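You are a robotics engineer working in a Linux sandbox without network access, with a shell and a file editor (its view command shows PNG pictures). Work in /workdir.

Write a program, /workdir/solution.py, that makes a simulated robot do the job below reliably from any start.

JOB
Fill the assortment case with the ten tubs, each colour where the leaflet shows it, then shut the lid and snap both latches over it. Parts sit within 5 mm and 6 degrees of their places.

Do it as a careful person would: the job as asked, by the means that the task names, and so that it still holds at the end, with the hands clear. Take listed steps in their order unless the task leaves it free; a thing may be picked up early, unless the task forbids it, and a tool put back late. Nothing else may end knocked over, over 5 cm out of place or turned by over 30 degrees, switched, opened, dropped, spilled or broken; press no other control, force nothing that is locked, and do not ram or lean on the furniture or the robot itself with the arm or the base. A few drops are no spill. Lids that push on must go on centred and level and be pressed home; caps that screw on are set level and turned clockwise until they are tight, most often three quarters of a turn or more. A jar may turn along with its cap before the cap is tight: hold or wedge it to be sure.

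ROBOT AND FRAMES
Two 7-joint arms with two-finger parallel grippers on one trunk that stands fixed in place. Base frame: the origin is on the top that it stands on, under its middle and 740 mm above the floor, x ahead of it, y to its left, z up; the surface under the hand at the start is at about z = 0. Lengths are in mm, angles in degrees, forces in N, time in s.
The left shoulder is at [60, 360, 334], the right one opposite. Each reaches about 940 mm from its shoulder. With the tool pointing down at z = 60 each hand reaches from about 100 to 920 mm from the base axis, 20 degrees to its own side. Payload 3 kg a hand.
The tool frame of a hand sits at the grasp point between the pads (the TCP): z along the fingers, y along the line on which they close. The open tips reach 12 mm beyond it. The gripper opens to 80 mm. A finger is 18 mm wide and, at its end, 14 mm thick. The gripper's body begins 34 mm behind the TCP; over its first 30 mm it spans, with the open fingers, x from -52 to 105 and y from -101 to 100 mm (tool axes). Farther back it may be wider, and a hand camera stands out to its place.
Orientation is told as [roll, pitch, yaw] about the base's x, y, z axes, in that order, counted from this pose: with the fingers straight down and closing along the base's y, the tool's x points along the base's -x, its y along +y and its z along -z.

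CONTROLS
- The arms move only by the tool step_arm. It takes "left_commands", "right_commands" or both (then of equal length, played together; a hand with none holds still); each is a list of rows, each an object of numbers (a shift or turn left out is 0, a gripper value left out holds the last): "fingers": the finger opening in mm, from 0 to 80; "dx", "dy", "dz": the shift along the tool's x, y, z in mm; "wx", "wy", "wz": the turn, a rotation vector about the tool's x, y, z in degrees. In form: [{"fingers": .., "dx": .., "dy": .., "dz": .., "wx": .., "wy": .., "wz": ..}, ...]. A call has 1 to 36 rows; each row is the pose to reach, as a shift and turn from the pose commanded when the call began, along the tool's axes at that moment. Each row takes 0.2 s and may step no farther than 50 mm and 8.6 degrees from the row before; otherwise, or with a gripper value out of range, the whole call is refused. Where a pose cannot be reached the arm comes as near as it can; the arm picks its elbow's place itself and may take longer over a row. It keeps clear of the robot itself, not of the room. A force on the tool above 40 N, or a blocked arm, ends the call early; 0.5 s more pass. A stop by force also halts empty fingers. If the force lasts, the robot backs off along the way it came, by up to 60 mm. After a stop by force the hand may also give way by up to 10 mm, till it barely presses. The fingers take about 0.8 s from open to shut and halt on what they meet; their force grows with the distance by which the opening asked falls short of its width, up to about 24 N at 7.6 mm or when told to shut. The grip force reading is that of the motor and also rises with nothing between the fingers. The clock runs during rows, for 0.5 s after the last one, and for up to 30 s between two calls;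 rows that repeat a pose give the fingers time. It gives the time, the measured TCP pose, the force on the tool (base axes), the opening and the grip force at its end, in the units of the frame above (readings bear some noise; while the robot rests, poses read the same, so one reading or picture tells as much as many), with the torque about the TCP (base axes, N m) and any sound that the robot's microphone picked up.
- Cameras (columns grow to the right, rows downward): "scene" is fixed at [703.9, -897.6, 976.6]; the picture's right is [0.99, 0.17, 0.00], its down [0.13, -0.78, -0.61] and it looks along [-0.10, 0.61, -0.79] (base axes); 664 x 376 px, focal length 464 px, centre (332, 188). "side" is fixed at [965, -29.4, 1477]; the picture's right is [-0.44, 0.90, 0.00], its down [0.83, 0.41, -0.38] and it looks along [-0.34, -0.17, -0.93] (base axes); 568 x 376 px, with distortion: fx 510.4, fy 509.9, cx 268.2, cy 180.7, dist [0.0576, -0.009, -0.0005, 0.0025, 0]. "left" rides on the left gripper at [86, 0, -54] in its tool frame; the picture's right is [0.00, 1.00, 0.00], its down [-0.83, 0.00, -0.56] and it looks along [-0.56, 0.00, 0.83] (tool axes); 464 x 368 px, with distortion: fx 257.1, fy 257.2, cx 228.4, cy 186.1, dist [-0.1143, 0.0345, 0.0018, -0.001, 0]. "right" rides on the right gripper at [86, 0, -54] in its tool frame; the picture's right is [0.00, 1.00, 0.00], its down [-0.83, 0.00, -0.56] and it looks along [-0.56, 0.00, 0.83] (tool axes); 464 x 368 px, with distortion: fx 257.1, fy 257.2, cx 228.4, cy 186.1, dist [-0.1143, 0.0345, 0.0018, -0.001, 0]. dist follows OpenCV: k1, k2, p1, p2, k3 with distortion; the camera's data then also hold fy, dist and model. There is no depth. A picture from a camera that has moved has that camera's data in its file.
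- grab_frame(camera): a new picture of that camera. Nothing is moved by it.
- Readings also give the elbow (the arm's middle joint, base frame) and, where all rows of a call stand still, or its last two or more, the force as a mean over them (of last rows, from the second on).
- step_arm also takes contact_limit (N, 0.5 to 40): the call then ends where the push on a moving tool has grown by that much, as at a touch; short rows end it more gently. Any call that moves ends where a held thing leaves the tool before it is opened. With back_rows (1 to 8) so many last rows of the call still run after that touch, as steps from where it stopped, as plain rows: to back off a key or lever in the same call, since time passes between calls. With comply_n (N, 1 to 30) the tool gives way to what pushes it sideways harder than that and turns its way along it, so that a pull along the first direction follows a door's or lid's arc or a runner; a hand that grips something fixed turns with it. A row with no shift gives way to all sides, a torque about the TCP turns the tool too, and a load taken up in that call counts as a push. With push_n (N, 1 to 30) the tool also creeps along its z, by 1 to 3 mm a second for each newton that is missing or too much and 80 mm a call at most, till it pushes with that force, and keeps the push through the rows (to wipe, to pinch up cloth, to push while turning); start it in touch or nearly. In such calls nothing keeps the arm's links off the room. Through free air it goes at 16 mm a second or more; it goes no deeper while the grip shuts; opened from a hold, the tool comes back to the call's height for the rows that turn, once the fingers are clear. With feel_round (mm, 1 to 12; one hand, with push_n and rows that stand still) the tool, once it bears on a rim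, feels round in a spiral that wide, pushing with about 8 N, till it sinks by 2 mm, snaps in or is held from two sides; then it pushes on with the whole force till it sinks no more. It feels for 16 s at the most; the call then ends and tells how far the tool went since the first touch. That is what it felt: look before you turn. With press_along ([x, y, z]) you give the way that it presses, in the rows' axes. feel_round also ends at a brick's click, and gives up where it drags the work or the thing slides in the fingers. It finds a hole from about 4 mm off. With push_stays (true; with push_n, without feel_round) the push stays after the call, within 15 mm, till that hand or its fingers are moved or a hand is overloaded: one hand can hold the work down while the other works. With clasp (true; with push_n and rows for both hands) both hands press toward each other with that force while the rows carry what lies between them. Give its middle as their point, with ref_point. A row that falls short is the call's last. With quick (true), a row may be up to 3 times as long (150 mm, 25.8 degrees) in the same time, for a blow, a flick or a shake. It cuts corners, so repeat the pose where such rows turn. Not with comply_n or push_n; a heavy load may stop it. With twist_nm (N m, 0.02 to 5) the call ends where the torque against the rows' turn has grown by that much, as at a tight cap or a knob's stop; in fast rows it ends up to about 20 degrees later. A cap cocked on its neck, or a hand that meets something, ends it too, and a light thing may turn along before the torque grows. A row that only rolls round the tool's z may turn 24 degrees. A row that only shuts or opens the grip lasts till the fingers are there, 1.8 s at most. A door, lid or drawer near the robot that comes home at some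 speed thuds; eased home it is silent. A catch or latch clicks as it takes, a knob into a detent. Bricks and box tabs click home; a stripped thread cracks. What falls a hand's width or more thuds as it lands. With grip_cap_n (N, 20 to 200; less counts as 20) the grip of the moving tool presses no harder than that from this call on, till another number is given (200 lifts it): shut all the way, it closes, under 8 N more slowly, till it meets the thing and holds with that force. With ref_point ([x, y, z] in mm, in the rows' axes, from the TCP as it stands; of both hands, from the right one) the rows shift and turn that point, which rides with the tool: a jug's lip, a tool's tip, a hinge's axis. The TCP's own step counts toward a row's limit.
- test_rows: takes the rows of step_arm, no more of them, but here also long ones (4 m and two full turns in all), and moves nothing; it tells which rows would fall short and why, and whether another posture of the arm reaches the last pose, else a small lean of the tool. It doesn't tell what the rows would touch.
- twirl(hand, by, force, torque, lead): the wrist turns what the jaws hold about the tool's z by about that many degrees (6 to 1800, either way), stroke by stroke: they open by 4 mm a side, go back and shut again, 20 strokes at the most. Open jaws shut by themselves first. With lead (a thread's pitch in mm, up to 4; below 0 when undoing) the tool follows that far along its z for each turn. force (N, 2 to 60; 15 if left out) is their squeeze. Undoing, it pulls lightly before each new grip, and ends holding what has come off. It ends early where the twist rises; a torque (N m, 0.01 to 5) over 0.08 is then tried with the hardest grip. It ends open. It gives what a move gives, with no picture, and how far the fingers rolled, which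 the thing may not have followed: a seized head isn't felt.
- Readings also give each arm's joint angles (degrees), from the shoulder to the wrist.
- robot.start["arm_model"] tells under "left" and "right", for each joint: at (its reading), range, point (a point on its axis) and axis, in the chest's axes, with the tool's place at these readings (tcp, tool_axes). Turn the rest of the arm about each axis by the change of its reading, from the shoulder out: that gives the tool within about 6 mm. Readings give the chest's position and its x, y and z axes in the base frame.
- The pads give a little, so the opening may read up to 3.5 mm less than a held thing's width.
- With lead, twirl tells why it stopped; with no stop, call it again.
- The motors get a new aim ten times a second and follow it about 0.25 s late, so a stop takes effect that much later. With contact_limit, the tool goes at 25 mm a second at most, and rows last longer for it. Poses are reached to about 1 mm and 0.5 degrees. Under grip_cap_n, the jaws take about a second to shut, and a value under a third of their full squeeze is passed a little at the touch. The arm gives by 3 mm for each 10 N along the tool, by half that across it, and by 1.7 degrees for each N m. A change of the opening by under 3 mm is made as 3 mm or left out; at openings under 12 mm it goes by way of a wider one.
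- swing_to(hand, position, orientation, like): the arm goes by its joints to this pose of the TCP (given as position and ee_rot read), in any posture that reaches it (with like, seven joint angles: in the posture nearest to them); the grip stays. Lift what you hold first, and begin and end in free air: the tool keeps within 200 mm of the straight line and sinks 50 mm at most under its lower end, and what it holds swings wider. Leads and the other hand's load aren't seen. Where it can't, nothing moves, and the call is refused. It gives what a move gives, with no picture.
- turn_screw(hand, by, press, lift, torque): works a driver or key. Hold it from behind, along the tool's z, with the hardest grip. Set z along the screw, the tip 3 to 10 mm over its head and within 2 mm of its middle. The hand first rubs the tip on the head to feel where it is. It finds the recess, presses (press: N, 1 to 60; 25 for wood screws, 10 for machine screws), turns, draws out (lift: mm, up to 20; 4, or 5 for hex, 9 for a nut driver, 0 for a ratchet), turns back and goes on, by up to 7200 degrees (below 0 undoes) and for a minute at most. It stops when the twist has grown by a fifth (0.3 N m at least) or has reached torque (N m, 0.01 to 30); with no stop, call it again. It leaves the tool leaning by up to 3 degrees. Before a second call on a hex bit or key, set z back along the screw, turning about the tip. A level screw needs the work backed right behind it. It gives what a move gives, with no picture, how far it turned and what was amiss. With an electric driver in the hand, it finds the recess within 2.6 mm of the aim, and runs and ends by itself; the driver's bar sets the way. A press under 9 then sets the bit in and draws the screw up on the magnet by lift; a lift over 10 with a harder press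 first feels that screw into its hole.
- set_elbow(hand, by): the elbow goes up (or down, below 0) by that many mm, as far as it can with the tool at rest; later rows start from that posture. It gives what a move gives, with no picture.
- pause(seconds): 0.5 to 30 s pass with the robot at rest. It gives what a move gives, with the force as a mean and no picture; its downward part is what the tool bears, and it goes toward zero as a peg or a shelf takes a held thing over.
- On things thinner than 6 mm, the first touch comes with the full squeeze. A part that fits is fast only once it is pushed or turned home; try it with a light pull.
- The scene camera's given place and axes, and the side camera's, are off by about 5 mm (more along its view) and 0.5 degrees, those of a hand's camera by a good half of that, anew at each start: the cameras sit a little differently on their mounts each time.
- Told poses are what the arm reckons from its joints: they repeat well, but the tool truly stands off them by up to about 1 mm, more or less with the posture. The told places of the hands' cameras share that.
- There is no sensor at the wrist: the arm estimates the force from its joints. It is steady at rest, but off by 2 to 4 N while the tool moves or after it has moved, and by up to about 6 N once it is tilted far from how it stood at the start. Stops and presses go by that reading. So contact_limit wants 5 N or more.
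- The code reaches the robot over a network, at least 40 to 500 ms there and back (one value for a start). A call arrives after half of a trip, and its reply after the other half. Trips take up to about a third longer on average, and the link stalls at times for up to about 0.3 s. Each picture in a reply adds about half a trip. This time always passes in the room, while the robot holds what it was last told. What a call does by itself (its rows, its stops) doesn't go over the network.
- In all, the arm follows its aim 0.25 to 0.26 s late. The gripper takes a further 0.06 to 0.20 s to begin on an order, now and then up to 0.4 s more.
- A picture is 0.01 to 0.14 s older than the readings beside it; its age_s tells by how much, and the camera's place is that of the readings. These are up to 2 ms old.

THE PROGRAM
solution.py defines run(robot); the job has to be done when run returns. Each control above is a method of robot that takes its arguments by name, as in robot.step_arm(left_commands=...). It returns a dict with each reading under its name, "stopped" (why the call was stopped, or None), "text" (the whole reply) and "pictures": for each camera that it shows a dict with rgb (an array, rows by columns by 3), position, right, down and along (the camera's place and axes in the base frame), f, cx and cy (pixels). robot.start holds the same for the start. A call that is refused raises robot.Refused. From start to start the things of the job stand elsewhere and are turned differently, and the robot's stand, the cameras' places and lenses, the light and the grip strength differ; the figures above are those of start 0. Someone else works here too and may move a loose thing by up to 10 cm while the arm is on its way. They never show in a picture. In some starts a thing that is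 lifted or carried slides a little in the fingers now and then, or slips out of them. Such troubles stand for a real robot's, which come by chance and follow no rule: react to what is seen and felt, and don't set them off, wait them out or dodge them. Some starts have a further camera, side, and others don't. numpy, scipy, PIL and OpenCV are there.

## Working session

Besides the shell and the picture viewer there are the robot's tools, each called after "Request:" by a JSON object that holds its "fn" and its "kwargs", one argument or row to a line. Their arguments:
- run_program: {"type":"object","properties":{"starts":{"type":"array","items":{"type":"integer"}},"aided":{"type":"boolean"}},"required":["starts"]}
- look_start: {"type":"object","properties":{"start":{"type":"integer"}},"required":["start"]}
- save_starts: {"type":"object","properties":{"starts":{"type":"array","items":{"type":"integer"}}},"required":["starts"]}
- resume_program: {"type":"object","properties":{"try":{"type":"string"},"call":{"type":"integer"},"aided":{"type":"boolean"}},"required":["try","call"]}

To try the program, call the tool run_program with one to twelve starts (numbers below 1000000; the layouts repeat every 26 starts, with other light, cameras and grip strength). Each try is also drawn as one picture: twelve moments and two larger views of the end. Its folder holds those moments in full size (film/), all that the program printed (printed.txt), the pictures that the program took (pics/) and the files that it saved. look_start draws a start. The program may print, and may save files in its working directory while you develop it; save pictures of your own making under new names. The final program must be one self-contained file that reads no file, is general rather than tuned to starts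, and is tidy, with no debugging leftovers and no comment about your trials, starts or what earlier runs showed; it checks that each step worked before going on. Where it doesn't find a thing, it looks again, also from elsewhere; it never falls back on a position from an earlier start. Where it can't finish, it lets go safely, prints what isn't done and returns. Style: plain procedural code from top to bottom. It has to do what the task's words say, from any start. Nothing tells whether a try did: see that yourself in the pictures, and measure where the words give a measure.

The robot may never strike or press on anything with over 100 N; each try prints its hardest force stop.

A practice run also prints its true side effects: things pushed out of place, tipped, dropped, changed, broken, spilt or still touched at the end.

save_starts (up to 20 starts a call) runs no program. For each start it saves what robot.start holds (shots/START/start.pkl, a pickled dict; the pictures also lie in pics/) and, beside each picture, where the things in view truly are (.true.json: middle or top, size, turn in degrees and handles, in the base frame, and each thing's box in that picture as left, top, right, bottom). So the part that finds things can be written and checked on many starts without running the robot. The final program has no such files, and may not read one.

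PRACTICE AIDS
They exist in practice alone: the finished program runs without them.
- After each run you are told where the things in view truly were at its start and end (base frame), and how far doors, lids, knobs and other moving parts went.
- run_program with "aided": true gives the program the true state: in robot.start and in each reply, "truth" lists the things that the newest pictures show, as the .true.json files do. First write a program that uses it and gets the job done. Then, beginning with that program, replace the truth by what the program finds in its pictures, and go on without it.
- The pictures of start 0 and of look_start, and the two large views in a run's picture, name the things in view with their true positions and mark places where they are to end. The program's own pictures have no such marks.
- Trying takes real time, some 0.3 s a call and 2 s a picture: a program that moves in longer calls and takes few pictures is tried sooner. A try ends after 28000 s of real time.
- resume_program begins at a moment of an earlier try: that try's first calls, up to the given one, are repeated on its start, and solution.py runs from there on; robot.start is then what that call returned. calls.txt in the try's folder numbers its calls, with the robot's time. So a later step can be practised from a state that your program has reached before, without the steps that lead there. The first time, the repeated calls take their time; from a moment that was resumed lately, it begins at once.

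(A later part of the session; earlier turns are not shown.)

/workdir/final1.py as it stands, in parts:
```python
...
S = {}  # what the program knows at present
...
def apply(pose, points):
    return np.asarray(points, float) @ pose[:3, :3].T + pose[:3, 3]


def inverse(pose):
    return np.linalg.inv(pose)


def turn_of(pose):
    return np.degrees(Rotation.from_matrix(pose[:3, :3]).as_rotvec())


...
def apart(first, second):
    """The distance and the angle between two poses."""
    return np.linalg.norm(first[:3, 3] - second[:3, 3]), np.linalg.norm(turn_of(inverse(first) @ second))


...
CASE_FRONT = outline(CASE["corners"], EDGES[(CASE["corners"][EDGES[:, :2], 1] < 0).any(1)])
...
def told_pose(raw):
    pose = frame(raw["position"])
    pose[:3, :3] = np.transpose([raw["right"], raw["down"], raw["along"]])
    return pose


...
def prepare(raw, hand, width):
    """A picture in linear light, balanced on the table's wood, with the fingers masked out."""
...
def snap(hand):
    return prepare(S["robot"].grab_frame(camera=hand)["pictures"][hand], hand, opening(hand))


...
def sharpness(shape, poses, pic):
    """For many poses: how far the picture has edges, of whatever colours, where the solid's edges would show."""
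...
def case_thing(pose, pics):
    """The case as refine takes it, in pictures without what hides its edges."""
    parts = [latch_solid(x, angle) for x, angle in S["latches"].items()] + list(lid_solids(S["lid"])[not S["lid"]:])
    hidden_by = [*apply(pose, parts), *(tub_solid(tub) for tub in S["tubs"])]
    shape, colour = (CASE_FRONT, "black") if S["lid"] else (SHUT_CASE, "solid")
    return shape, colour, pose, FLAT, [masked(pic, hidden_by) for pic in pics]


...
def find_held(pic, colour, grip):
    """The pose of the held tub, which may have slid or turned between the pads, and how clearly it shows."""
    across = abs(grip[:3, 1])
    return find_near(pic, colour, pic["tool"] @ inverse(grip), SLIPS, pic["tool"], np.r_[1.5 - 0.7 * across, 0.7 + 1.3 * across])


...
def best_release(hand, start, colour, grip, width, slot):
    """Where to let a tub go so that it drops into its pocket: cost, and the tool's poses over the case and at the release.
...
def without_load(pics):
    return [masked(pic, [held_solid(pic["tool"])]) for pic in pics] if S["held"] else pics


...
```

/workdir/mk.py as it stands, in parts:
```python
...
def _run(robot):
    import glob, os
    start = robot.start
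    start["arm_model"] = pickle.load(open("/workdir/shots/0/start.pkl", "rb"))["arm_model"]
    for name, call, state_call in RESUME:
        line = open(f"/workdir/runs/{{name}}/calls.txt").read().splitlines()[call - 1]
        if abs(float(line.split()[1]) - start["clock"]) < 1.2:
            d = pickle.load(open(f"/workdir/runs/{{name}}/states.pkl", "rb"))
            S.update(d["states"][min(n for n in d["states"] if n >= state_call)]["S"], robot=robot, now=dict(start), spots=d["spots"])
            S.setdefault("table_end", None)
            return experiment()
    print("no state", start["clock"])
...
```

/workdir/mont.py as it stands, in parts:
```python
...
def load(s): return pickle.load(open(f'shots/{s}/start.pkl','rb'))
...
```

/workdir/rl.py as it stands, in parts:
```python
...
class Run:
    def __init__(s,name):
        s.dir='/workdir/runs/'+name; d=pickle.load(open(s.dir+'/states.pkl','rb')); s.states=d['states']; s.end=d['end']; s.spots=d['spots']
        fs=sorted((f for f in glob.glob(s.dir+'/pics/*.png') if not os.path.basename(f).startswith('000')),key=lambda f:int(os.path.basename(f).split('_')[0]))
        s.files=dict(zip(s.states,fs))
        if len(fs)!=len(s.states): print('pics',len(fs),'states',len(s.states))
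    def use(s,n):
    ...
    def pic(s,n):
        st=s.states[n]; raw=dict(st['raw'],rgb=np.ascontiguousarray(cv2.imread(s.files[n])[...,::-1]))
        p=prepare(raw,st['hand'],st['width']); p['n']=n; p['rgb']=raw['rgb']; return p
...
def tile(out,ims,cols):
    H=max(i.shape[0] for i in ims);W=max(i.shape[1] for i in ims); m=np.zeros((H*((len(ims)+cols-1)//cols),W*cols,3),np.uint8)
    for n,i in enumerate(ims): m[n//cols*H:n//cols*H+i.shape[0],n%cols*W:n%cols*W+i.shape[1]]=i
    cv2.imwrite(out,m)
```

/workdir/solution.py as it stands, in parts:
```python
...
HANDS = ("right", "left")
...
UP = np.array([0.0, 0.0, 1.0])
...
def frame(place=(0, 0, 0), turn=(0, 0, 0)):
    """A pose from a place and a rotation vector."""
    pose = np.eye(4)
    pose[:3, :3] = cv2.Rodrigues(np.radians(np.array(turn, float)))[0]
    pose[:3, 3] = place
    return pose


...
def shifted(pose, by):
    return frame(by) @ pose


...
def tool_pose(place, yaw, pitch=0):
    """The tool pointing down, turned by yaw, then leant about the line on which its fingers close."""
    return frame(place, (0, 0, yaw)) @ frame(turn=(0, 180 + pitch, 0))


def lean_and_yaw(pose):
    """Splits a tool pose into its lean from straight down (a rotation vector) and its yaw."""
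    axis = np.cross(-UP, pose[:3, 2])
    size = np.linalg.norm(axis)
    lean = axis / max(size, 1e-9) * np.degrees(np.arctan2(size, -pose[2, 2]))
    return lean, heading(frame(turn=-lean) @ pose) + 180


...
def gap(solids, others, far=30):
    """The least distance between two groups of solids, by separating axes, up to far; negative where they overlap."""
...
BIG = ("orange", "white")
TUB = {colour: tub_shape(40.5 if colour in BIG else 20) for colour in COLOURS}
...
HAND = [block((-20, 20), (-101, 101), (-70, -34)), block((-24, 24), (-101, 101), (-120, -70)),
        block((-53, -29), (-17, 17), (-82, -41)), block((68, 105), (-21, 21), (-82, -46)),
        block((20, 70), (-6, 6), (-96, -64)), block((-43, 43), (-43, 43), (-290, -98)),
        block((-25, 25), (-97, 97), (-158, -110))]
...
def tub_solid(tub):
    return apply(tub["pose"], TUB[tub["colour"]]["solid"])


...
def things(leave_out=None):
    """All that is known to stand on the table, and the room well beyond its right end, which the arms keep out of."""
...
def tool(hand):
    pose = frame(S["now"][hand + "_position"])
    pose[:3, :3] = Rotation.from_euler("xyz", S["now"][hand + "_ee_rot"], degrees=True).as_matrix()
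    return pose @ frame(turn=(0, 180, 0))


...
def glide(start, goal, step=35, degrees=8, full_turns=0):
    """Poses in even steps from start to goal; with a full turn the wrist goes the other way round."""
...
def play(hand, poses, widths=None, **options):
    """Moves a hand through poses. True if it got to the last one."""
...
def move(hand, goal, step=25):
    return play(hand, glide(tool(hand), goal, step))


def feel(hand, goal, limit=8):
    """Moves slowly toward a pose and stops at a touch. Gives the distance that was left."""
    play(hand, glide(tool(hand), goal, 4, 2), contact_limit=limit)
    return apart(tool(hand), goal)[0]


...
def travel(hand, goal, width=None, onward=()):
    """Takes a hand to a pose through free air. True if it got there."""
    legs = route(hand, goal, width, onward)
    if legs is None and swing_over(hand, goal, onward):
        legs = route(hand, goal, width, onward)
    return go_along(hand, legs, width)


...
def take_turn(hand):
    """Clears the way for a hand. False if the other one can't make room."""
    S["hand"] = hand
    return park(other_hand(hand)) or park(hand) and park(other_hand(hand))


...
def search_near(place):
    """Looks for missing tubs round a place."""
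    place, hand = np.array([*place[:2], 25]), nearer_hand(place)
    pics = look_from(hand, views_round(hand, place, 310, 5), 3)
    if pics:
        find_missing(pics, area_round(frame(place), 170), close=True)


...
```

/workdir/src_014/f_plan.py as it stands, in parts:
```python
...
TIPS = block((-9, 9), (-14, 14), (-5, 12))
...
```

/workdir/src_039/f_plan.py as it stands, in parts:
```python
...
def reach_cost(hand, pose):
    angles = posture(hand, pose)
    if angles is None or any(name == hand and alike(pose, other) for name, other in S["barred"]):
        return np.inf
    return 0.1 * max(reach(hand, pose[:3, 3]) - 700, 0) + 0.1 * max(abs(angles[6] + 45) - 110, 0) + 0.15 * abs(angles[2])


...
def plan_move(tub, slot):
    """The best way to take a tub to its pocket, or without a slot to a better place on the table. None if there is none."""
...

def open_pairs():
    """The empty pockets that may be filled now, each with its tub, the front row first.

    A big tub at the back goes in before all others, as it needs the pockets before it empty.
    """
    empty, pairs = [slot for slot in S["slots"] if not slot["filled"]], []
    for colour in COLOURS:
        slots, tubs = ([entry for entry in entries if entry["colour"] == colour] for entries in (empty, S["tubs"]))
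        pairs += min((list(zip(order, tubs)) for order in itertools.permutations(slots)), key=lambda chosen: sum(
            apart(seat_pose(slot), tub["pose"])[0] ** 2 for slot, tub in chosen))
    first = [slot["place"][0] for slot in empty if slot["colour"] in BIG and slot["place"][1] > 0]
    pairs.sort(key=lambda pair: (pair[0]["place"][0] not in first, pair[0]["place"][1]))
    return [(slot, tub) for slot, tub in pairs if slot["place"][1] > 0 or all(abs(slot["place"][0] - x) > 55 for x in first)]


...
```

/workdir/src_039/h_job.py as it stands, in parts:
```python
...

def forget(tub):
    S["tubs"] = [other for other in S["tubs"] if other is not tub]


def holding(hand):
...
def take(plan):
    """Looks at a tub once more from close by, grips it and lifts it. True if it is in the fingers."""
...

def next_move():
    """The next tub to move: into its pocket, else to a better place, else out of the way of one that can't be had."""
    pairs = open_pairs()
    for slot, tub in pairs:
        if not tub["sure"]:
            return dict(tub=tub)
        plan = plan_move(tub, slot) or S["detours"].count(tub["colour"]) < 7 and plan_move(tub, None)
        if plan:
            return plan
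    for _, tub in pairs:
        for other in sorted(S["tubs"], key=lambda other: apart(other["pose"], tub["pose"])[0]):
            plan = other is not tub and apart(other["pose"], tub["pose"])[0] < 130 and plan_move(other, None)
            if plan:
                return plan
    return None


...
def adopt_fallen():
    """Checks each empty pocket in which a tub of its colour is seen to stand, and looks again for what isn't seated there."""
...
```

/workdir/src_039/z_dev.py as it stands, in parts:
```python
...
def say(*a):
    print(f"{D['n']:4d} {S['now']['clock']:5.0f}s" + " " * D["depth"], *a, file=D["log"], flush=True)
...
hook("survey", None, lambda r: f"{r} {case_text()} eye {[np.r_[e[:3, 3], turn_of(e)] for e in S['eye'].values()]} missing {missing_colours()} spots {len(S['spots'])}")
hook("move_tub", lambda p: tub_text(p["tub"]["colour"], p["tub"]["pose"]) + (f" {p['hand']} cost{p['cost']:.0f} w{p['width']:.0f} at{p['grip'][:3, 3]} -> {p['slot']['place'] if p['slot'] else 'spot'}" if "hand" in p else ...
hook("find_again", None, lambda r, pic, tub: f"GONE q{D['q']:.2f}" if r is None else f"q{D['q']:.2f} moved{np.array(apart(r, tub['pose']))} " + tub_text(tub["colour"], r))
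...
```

View /workdir/v/t1.png

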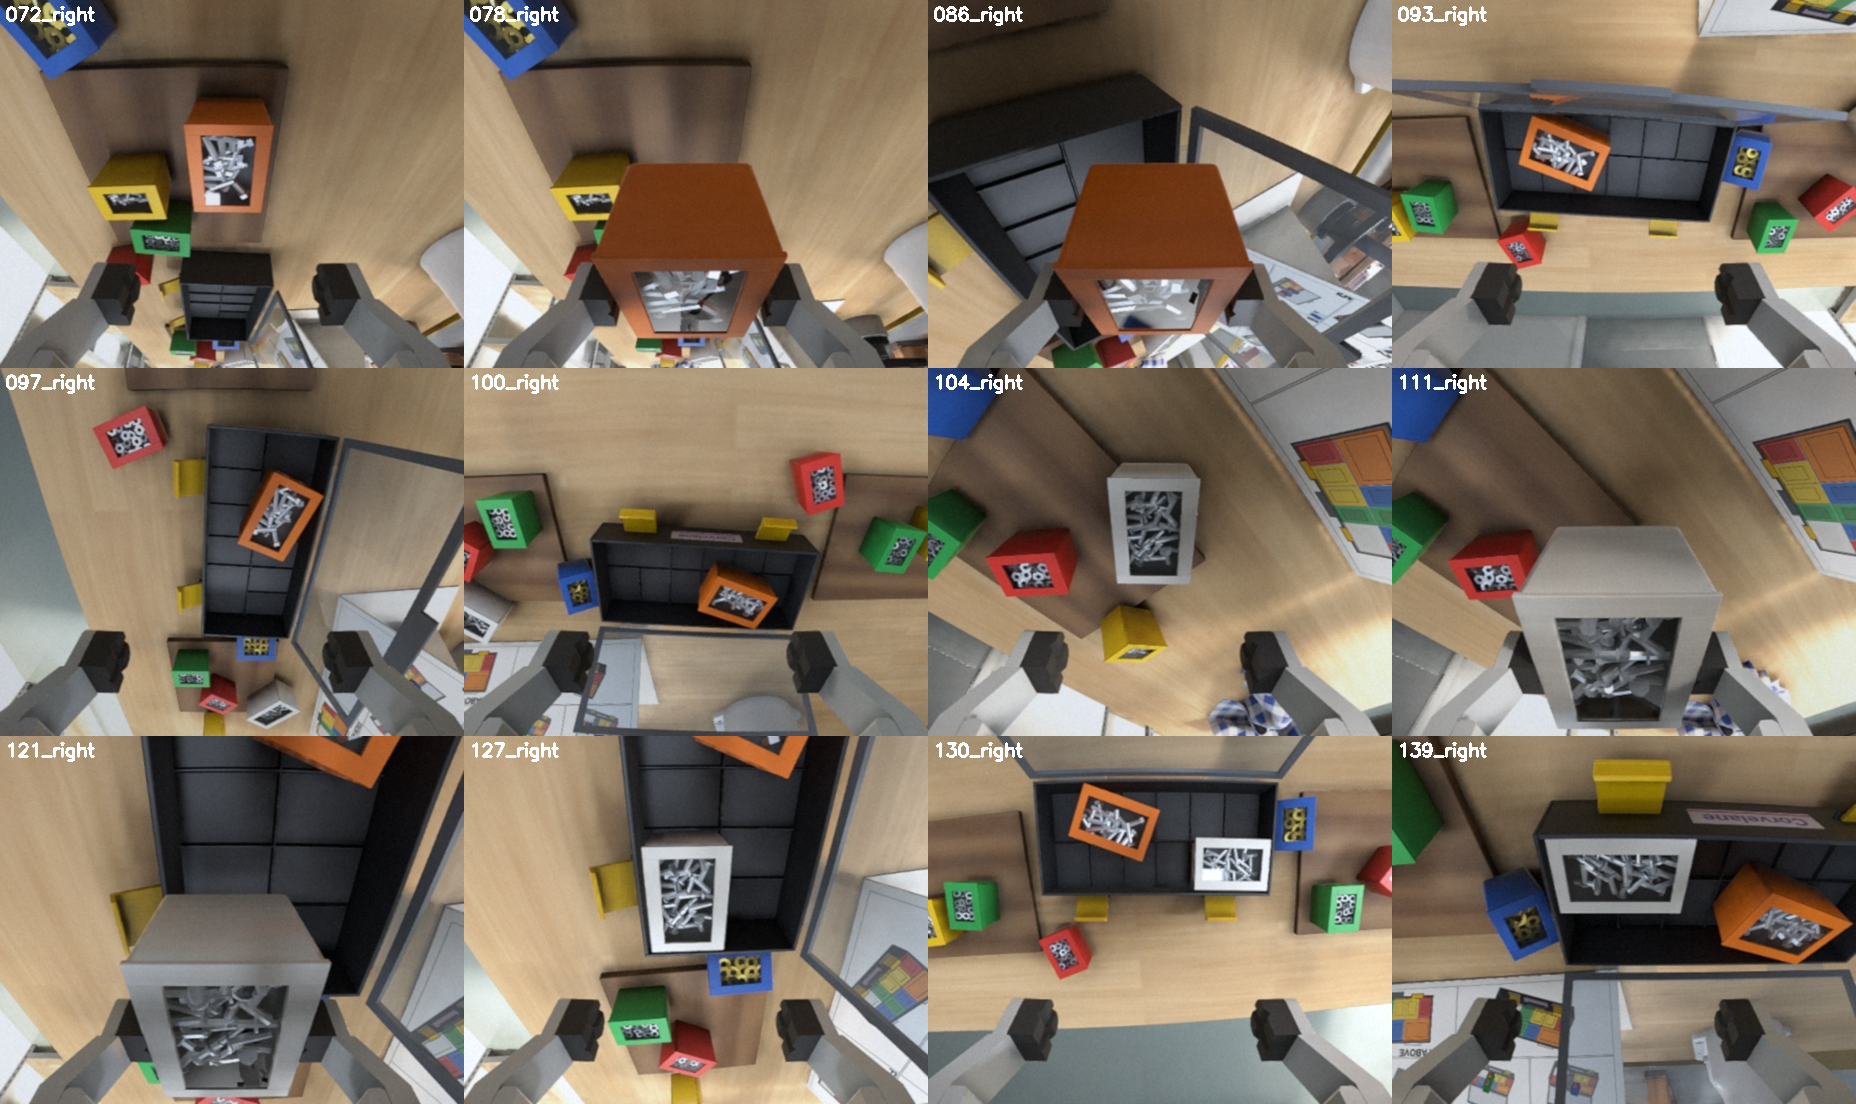

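```bash
cd /workdir && python3 - <<'E'
import glob,os,json
d='runs/039_start118/'
calls=[l.split() for l in open(d+'calls.txt')]
fs=sorted((os.path.basename(f)[:-4] for f in glob.glob(d+'pics/*.png') if not os.path.basename(f).startswith('000')))
pc=[c for c in calls if c[-1]=='grab_frame']
print(len(fs),len(pc)); m=dict(zip(fs,pc))
print([(f,m[f][0]) for f in fs[14:34]])
a=int(m['078_right'][0]); b=int(m['093_right'][0])
print('; '.join(' '.join(c) for c in calls[a-1:b]))
print(open(d+'pics/086_right.json').read()[:600])
from rl import *
names=['142_right','148_left','151_left','155_left','159_left','164_left','168_left','175_left','185_left','191_left','194_left','211_left','216_left','220_left','237_left']
ims=[]
for n in names:
    im=cv2.resize(cv2.imread(d+'pics/'+n+'.png'),None,fx=0.7,fy=0.7); cv2.putText(im,n,(5,20),0,0.6,(255,255,255),2); ims.append(im)
tile('v/t1.png',ims,5)
E
```

```text
210 210
[('068_right', '56'), ('072_right', '59'), ('078_right', '64'), ('086_right', '71'), ('093_right', '77'), ('097_right', '80'), ('100_right', '83'), ('104_right', '86'), ('111_right', '91'), ('121_right', '100'), ('127_right', '105'), ('130_right', '108'), ('139_right', '115'), ('142_right', '118'), ('148_left', '123'), ('151_left', '126'), ('155_left', '129'), ('159_left', '132'), ('164_left', '137'), ('168_left', '140')]
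64 95.0 s grab_frame; 65 95.3 s test_rows; 66 97.4 s step_arm; 67 97.7 s test_rows; 68 99.4 s step_arm; 69 99.5 s test_rows; 70 101.2 s step_arm; 71 101.3 s grab_frame; 72 101.7 s test_rows; 73 102.7 s step_arm; 74 104.0 s step_arm; 75 104.1 s test_rows; 76 107.4 s step_arm; 77 107.5 s grab_frame
{"position": [427.7, -421.9, 152.2], "right": [-0.8803, 0.0662, 0.4697], "down": [0.3807, 0.6894, 0.6164], "along": [-0.283, 0.7214, -0.6321], "f": 257.1, "cx": 228.4, "cy": 186.1, "fy": 257.2, "dist": [-0.1143, 0.0345, 0.0018, -0.001, 0], "model": "radial", "age_s": 0.053}
```

View /workdir/v/t1.png

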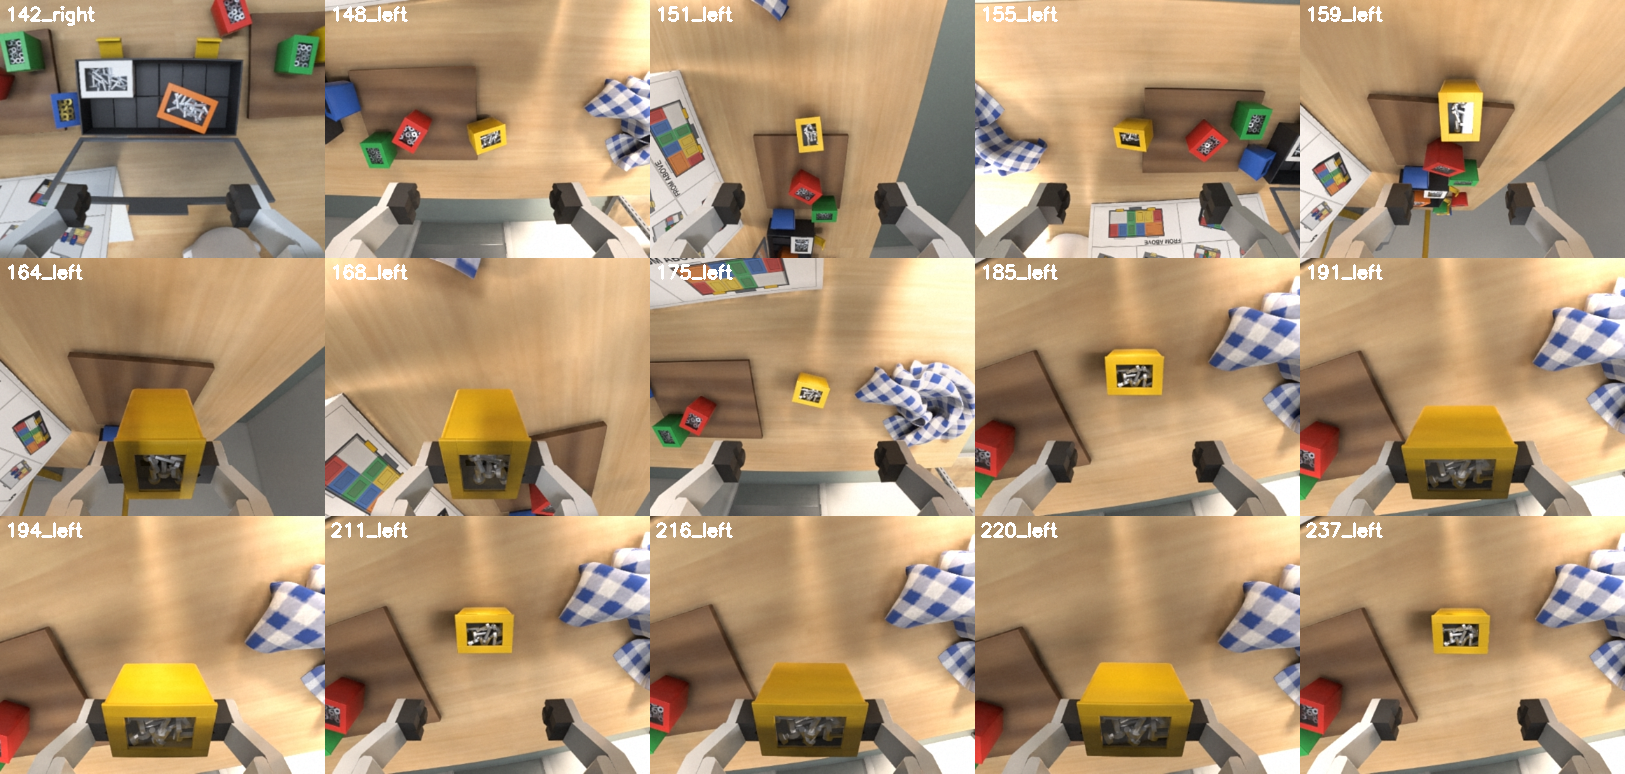

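```bash
cd /workdir && cat src/*.py > solution.py && cat >> solution.py <<'E'
_move_tub2 = move_tub
def move_tub(p):
    D["moves"] = D.get("moves", 0) + 1
    if D["moves"] > 1: raise SystemError("enough")
    _move_tub2(p)
E
```

```text
(no output)
```

Request:
{"fn": "run_program", "kwargs": {
  "starts": [118],
  "aided": true
}}

```text
start 118: the program ran to its end; ended at 112 s after 79 calls; force stops 0; side effects: none; picture: runs/040_start118/film.png
truly, at the start (base frame, mm): assortment case middle [433.0, -234.0, 26.0], turned 86.0 degrees; red tub middle [554.0, -353.0, 22.0], turned -71.0 degrees; yellow tub middle [502.0, -513.0, 34.0], turned 93.0 degrees; yellow tub middle [488.0, 171.0, 30.0], turned -173.0 degrees; green tub middle [485.0, -457.0, 34.0], turned -96.0 degrees; white tub middle [383.0, 86.0, 34.0], turned 49.0 degrees; orange tub middle [422.0, -545.0, 34.0], turned 90.0 degrees; blue tub middle [523.0, -643.0, 22.0], turned -156.0 degrees; green tub middle [518.0, -22.0, 34.0], turned 90.0 degrees; blue tub middle [423.0, -72.0, 27.0], turned -91.0 degrees; red tub middle [478.0, 49.0, 34.0], turned -126.0 degrees; right case latch middle [513.0, -164.0, 35.0], turned to 65.0 degrees (shut 0.0, open 65.0); case lid middle [349.0, -228.0, 113.0], turned to 108.0 degrees (shut 0.0, open 108.0); right tub board middle [470.0, 50.0, 6.0], turned 90.0 degrees; left case latch middle [503.0, -313.0, 35.0], turned to 65.0 degrees (shut 0.0, open 65.0); left tub board middle [470.0, -500.0, 6.0], turned 90.0 degrees
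truly, at the end (base frame, mm): assortment case middle [433.0, -234.0, 26.0], turned 86.0 degrees; red tub middle [554.0, -353.0, 22.0], turned -71.0 degrees; yellow tub middle [502.0, -513.0, 34.0], turned 93.0 degrees; yellow tub middle [488.0, 171.0, 30.0], turned -173.0 degrees; green tub middle [485.0, -457.0, 34.0], turned -96.0 degrees; white tub middle [383.0, 86.0, 34.0], turned 49.0 degrees; orange tub middle [397.0, -312.0, 28.0], turned 86.0 degrees; blue tub middle [523.0, -643.0, 22.0], turned -156.0 degrees; green tub middle [518.0, -22.0, 34.0], turned 90.0 degrees; blue tub middle [423.0, -72.0, 27.0], turned -91.0 degrees; red tub middle [478.0, 49.0, 34.0], turned -126.0 degrees; case lid middle [349.0, -228.0, 113.0], turned to 108.0 degrees (shut 0.0, open 108.0); left case latch middle [503.0, -313.0, 35.0], turned to 65.0 degrees (shut 0.0, open 65.0); right case latch middle [513.0, -164.0, 35.0], turned to 65.0 degrees (shut 0.0, open 65.0); left tub board middle [470.0, -500.0, 6.0], turned 90.0 degrees; blue cloth middle [464.0, 482.0, 20.0], its own corners [[459.0, 362.0, 1.0], [421.0, 474.0, 3.0], [542.0, 540.0, 1.0], [520.0, 415.0, 1.0]], 29% lying open
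truly, parts that move: right case latch turns from 0 (shut) to 65 (open) degrees: 65 at the start, 65 to 65 on the way, 65 at the end; case lid turns from 0 (shut) to 108 (open) degrees: 108 at the start, 108 to 108 on the way, 108 at the end; left case latch turns from 0 (shut) to 65 (open) degrees: 65 at the start, 65 to 65 on the way, 65 at the end
CRASH b
    if not fill_case():
           ~~~~~~~~~^^
  File "solution.py", line 1526, in fill_case
    move_tub(plan)
    ~~~~~~~~^^^^^^
  File "solution.py", line 1756, in move_tub
    if D["moves"] > 1: raise SystemError("enough")
                       ^^^^^^^^^^^^^^^^^^^^^^^^^^^
SystemError: enough
```

```bash
cd /workdir && grep -v -E "^ +File|^Trace|^    [a-z_~]" runs/040_start118/log.txt | cut -c1-230 | head -24; sed -n '64,79p' runs/040_start118/calls.txt | tr '\n' ';'; python3 - <<'E'
from rl import *
import json
r=Run('040_start118'); k=[n for n in r.states if 68<n<75][0]; r.use(k); p=r.pic(k)
def val(p): return sharpness(CASE_FRONT, S["case"][None], case_thing(S["case"], without_load([p]))[4][0])[0]
print('\n040 hover',k,val(p),p['tool'][:3,3])
d='runs/039_start118/pics/'
raw=json.load(open(d+'086_right.json')); raw['rgb']=np.ascontiguousarray(cv2.imread(d+'086_right.png')[...,::-1]); q=prepare(raw,'right',54); print('039 hover',val(q),q['tool'][:3,3], find_held(q,'orange',S['held']['grip'])[1])
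# all hover pictures of dev runs
vals=[]
for name in sorted(glob.glob('runs/035_*')):
    r=Run(os.path.basename(name))
    for n,st in r.states.items():
        if st['S']['held']:
            r.use(n); t=told_pose(st['raw'])@inverse(S['mount'][st['hand']]); loc=apply(inverse(S['case']),t[:3,3])
            if abs(loc[0])<126 and abs(loc[1])<60 and loc[2]<130: vals.append((round(val(r.pic(n))),S['held']['colour'],name[9:],n))
print(len(vals),sorted(vals)[:16])
E
```

```text
   2     3s  sweep (530, 0)
  53    72s survey = True case [ 430.  -233.9] 86.2 err[-0.1  0.3] 0.2 eye [array([ 1.3, -0.3,  2.2, -0. ,  0.1, -0.2]), array([ 0.6, -0.5, -2.8,  0.1, -0. ,  0.1])] missing [] spots 313
  53    72s search = missing []
  53    72s move_tub orange [ 421.5 -545.3   33.5] tilt1 err[-0.5 -0.3 -0.5] tilt0 right cost32 w55 at[10.  0. 23.] -> [-82.  28.]
  56    80s  locate_case = True q0.85 case [ 430.2 -234. ] 86.2 err[-0.2  0.1] 0.2
  59    84s   find_again = q0.87 moved[0.8 1.1] orange [ 421.6 -544.5   33.3] tilt0 err[-0.4  0.5 -0.7] tilt0
  61    89s   feel = left 0.8 F[0.8 0.8 0.8]
  63    93s  take = True w54.2
  64    93s  check_hold = True w54.2 est[-6.5  0.  23.4] true[-7.  -0.2 23.6]
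  71   100s   check_hold = True w54.2 est[-6.7  0.3 23.6] true[-6.2 -0.3 23.6]
  73   104s   feel = left 0.5 F[ 1.7  0.  -1.4] low15
  75   108s  put_in = True
  79   111s   locate_case = True q0.91 case [ 430.4 -233.9] 86.2 err[-0.1 -0.1] 0.2
  79   111s   seat_error = 1.8 orange q0.91 top[ 1.7  0.5 -0.1] true[ 1.8  0.1 -0. ] z28 tilt0
  79   111s  check_seat = True
         ~~~~^^^^^^^^^^^^^^
           ~~~~~~~~~^^
                       ^^^^^^^^^^^^^^^^^^^^^^^^^^^
SystemError: enough
64 93.3 s grab_frame;65 93.6 s test_rows;66 95.7 s step_arm;67 95.8 s test_rows;68 97.6 s step_arm;69 97.8 s test_rows;70 99.5 s step_arm;71 99.6 s grab_frame;72 100.8 s step_arm;73 104.5 s step_arm;74 105.7 s step_arm;75 107.7 s step_arm;76 107.8 s grab_frame;77 108.1 s test_rows;78 111.3 s step_arm;79 111.5 s grab_frame;
040 hover 71 79.36273287501712 [ 417.8 -326.9  118.5]
039 hover 84.64863586975875 [ 416.8 -326.5  118.4] 379.8820770687794
129 [(-14, 'yellow', 'start80', 188), (-9, 'white', 'start84', 94), (-3, 'orange', 'start78', 71), (0, 'red', 'start80', 260), (0, 'red', 'start80', 268), (0, 'red', 'start83', 297), (0, 'red', 'start83', 305), (0, 'red', 'start86', 223), (0, 'red', 'start86', 231), (2, 'red', 'start84', 125), (5, 'blue', 'start74', 348), (12, 'orange', 'start78', 77), (14, 'white', 'start75', 97), (16, 'orange', 'start84', 70), (30, 'green', 'start77', 304), (31, 'blue', 'start74', 294)]
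```

```bash
cd /workdir && python3 - <<'E'
from rl import *
import json
r=Run('040_start118'); r.use(71)
st=pickle.load(open('shots/0/start.pkl','rb')); S['robot']=types.SimpleNamespace(start=st)
d='runs/039_start118/pics/'
def load(n,w):
    raw=json.load(open(d+n+'.json')); raw['rgb']=np.ascontiguousarray(cv2.imread(d+n+'.png')[...,::-1]); q=prepare(raw,'right',w); q['rgb']=raw['rgb']; return q
slot=[s for s in S['slots'] if s['colour']=='orange'][0]
g0=S['held']['grip']
for n,p in (('040',r.pic(71)),('078',load('078_right',54)),('086',load('086_right',54))):
    pose,m=find_held(p,'orange',g0); g=inverse(pose)@p['tool']
    c,poses=best_release('right',p['tool'],'orange',g,55,slot)
    print(n,round(m),g[:3,3],turn_of(inverse(g0)@g),c,poses and np.array(apart(p['tool'],poses[0])))
for n in ('093_right','097_right'): print(load(n,80)['tool'][:3,3])
E
```

```text
040 418 [10.7  0.6 22.1] [-0.1 -0.1  0.3] 23.285683989592606 [0.8 0.5]
078 447 [10.   0.2 21.6] [ 0.4 -0.7  0.3] 22.8668049537005 [249.7  27.9]
086 380 [10.   0.5 20.4] [-0.1 -3.9  0.3] inf None
[ 392.6 -219.5  233.9]
[ 463.5 -291.1  233.9]
```

```bash
cd /workdir && python3 - <<'E'
def sub(p,a,b):
    s=open(p).read(); assert s.count(a)==1,(p,a,s.count(a)); open(p,'w').write(s.replace(a,b))
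sub('src/f_plan.py','''def open_pairs():''','''def in_case(tub):
    return (abs(apply(inverse(S["case"]), tub["pose"][:3, 3])[:2]) < (123, 56)).all()


def slide_ways(tub, slot):
    """The tub's top in the case (x, y, the heading of its length), and ways on: to its pocket, or crosswise to the middle."""
    pose, half = inverse(S["case"]) @ tub["pose"], TUB[tub["colour"]]["solid"].max(0)
    up = abs(pose[2, :3]).argmax()
    length = max({0, 1, 2} - {up}, key=lambda axis: half[axis])
    x, y, z = pose[:3, 3] + pose[:3, up] * half[up] * np.sign(pose[2, up])
    turn = np.degrees(np.arctan2(pose[1, length], pose[0, length]))
    crosswise, lengthwise = 180 * round((turn - 90) / 180) + 90, 180 * round(turn / 180)
    ways = [[(x + aside, 0, turn), (x + aside, 0, crosswise)] for aside in (0, 25, -25, 50, -50)]
    if slot and pose[2, 2] > 0.9 and S["detours"].count(tub["colour"]) < 4:
        (goal_x, goal_y), goal_turn = slot["place"], lengthwise if tub["colour"] in BIG else crosswise
        ways.insert(0, [(x, 0.6 * y, turn), (goal_x, 0.6 * goal_y, goal_turn), (goal_x, goal_y, goal_turn)])
    return [[S["case"] @ frame((x, y, z), (0, 0, turn)) for x, y, turn in [(x, y, turn), *way]] for way in ways], half[length]


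def plan_slide(tub, slot):
    """How both fingertips, pressed on its top, slide a tub that lies in the case and can't be gripped. None if they can't."""
    around, body = things(tub), tub_solid(tub)
    ways, half = slide_ways(tub, slot)
    for way, pitch, yaw, hand in itertools.product(ways, (0, 12, -12, 25, -25, 36, -36), (90, -90), HANDS):
        touch, spread = tool_pose((0, 0, 0), yaw, pitch), 2 * half - 38
        edge = min(apply(touch, TIPS * [1, 0, 1]), key=lambda point: point[2]) * [0, bool(pitch), 1]
        stations = [top @ shifted(touch, -edge) for top in way]
        poses = [stations[0], *(pose for leg in itertools.pairwise(stations) for pose in glide(*leg, 3, 3))]
        if (gap([apply(pose @ inverse(poses[0]), body) for pose in poses], around) > min(gap(body, around), 0) - 2
                and gap([apply(pose, HAND) for pose in poses], around) > 4
                and max(reach_cost(hand, pose) for pose in stations) < np.inf):
            return dict(tub=tub, hand=hand, slide=poses, spread=spread)
    return None


def open_pairs():''')
sub('src/h_job.py','''def next_move():
    """The next tub to move: into its pocket, else to a better place, else out of the way of one that can't be had."""
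    pairs = open_pairs()
    for slot, tub in pairs:
        if not tub["sure"]:
            return dict(tub=tub)
        plan = plan_move(tub, slot) or S["detours"].count(tub["colour"]) < 7 and plan_move(tub, None)
''','''def slide(plan):
    """Presses the fingertips on a tub's top and drags it along."""
    hand, poses = plan["hand"], plan["slide"]
    S["detours"].append(plan["tub"]["colour"])
    if take_turn(hand) and travel(hand, shifted(poses[0], 25 * UP), plan["spread"], poses):
        if 1 < feel(hand, shifted(poses[0], -8 * UP), 6) < 16:
            move(hand, shifted(tool(hand), -1.5 * UP), 1)
            play(hand, [shifted(pose, tool(hand)[:3, 3] - poses[0][:3, 3]) for pose in poses])
        move(hand, shifted(tool(hand), 80 * UP))
    forget(plan["tub"])


def next_move():
    """The next tub to move: into its pocket, else to a better place, else out of the way of one that can't be had.

    Tubs that lie loose in the case come first.
    """
    pairs = open_pairs()
    strays = [(next((slot for slot, paired in pairs if paired is tub), None), tub) for tub in S["tubs"] if in_case(tub)]
    for slot, tub in strays + pairs:
        if not tub["sure"]:
            return dict(tub=tub)
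        plan = plan_move(tub, slot)
        if not plan and S["detours"].count(tub["colour"]) < 7:
            plan = plan_move(tub, None) or in_case(tub) and plan_slide(tub, slot)
''')
sub('src/h_job.py','''        forget(tub)
    elif take(plan):''','''        forget(tub)
    elif "slide" in plan:
        slide(plan)
    elif take(plan):''')
sub('src/z_dev.py','''if "hand" in p else " study"))''','''if "grip" in p else f" slide {p['hand']} to {apply(inverse(S['case']), p['slide'][-1][:3, 3])} {lean_and_yaw(inverse(S['case']) @ p['slide'][-1])}" if "hand" in p else " study"))''')
E
cat > ex4.py <<'E'
RESUME=[("039_start118",77,0)]
E
cat > mk2.py <<'E'
"""dev build: resume 039_start118 at call 77 with the state of 040_start118; argv[1] = extra code"""
import sys,glob
src=''.join(open(f).read() for f in sorted(glob.glob('/workdir/src/*.py')))
src+='''
def _run(robot):
    start = robot.start
    start["arm_model"] = pickle.load(open("/workdir/shots/0/start.pkl", "rb"))["arm_model"]
    d = pickle.load(open("/workdir/runs/040_start118/states.pkl", "rb"))
    S.update(d["states"][71]["S"], robot=robot, now=dict(start), spots=d["spots"], held=None)
    S["detours"] = ["orange"] * DETOURS
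    search_near(apply(S["case"], (-40, 0, 0)))
    for _ in range(6):
        adopt_fallen()
        if any(slot["filled"] for slot in S["slots"]): break
        plan = next_move()
        if not plan or plan["tub"]["colour"] != "orange": say("other plan"); break
        move_tub(plan)
'''+sys.argv[1]+'\n'
open('/workdir/solution.py','w').write(src)
E
python3 - <<'E'
import os; os.chdir('/workdir')
from rl import *
r=Run('040_start118'); r.use(71); S['held']=None
st=pickle.load(open('shots/0/start.pkl','rb')); S['robot']=types.SimpleNamespace(start=st); S['now']=dict(st)
tub=dict(colour='orange',pose=frame((412,-276,32),(0,0,66)),sure=True); S['tubs'].append(tub)
for det in (0,4):
    S['detours']=['orange']*det; t=time.time(); p=next_move(); print(time.time()-t,p.keys())
    for q in p['slide'][::5]+p['slide'][-1:]: L=inverse(S['case'])@q; print(L[:3,3],lean_and_yaw(L))
E
python3 mk2.py "DETOURS=0"
```

```text
1.1347081661224365 dict_keys(['tub', 'hand', 'slide', 'spread'])
[-42.1  18.2  68.7] (array([23.5, -8.6,  0. ]), np.float64(69.82169643809752))
[-47.8  13.2  68.7] (array([23.7, -7.4,  0. ]), np.float64(72.7043112485605))
[-62.   16.   68.7] (array([24.2, -4.3,  0. ]), np.float64(79.91084825759566))
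[-76.3  18.8  68.7] (array([24.8, -1.2,  0. ]), np.float64(87.11738522730865))
[-82.   28.3  68.7] (array([25., -0.,  0.]), np.float64(89.99999999999997))
[-82.   31.1  68.7] (array([25., -0.,  0.]), np.float64(89.99999999999997))
4.326726913452148 dict_keys(['cost', 'tub', 'slot', 'hand', 'grip', 'width', 'back', 'spread', 'release'])Traceback (most recent call last):
  File "<stdin>", line 8, in <module>
KeyError: 'slide'
```

```bash
cd /workdir; ls; wc -l src/*.py final1.py solution.py; cat mk2.py; ls runs | tail -20
```

```text
a_.py
base.py
c0.py
cam.py
cs.py
data.py
e1.py
e2.py
ex1.py
ex2.py
ex3.py
ex4.py
final1.py
fit0.py
fit1.py
fit2.py
k0.py
k1.py
lg.py
mk.py
mk2.py
mont.py
pics
rl.py
runs
sheet.py
shots
solution.py
src
src_014
src_039
start0
t1.py
t2.py
tc.py
tile.py
tl.py
tm.py
tp.py
tq.py
tr.py
tv.py
tz.py
v
x1.py
x2.py
x3.py
x4.py
x5.py
zoom.py
   112 src/a_head.py
    98 src/b_shapes.py
   234 src/c_motion.py
   267 src/d_vision.py
   230 src/e_find.py
   261 src/f_plan.py
   129 src/g_look.py
   367 src/h_job.py
   109 src/z_dev.py
  1643 final1.py
  1822 solution.py
  5272 total
"""dev build: resume 039_start118 at call 77 with the state of 040_start118; argv[1] = extra code"""
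import sys,glob
src=''.join(open(f).read() for f in sorted(glob.glob('/workdir/src/*.py')))
src+='''
def _run(robot):
    start = robot.start
    start["arm_model"] = pickle.load(open("/workdir/shots/0/start.pkl", "rb"))["arm_model"]
    d = pickle.load(open("/workdir/runs/040_start118/states.pkl", "rb"))
    S.update(d["states"][71]["S"], robot=robot, now=dict(start), spots=d["spots"], held=None)
    S["detours"] = ["orange"] * DETOURS
    search_near(apply(S["case"], (-40, 0, 0)))
    for _ in range(6):
        adopt_fallen()
        if any(slot["filled"] for slot in S["slots"]): break
        plan = next_move()
        if not plan or plan["tub"]["colour"] != "orange": say("other plan"); break
        move_tub(plan)
'''+sys.argv[1]+'\n'
open('/workdir/solution.py','w').write(src)
035_start82
035_start83
035_start84
035_start86
036_start76
037_start76
038_start82
039_start111
039_start113
039_start114
039_start115
039_start116
039_start117
039_start118
039_start119
039_start120
039_start121
039_start122
039_start123
040_start118
```

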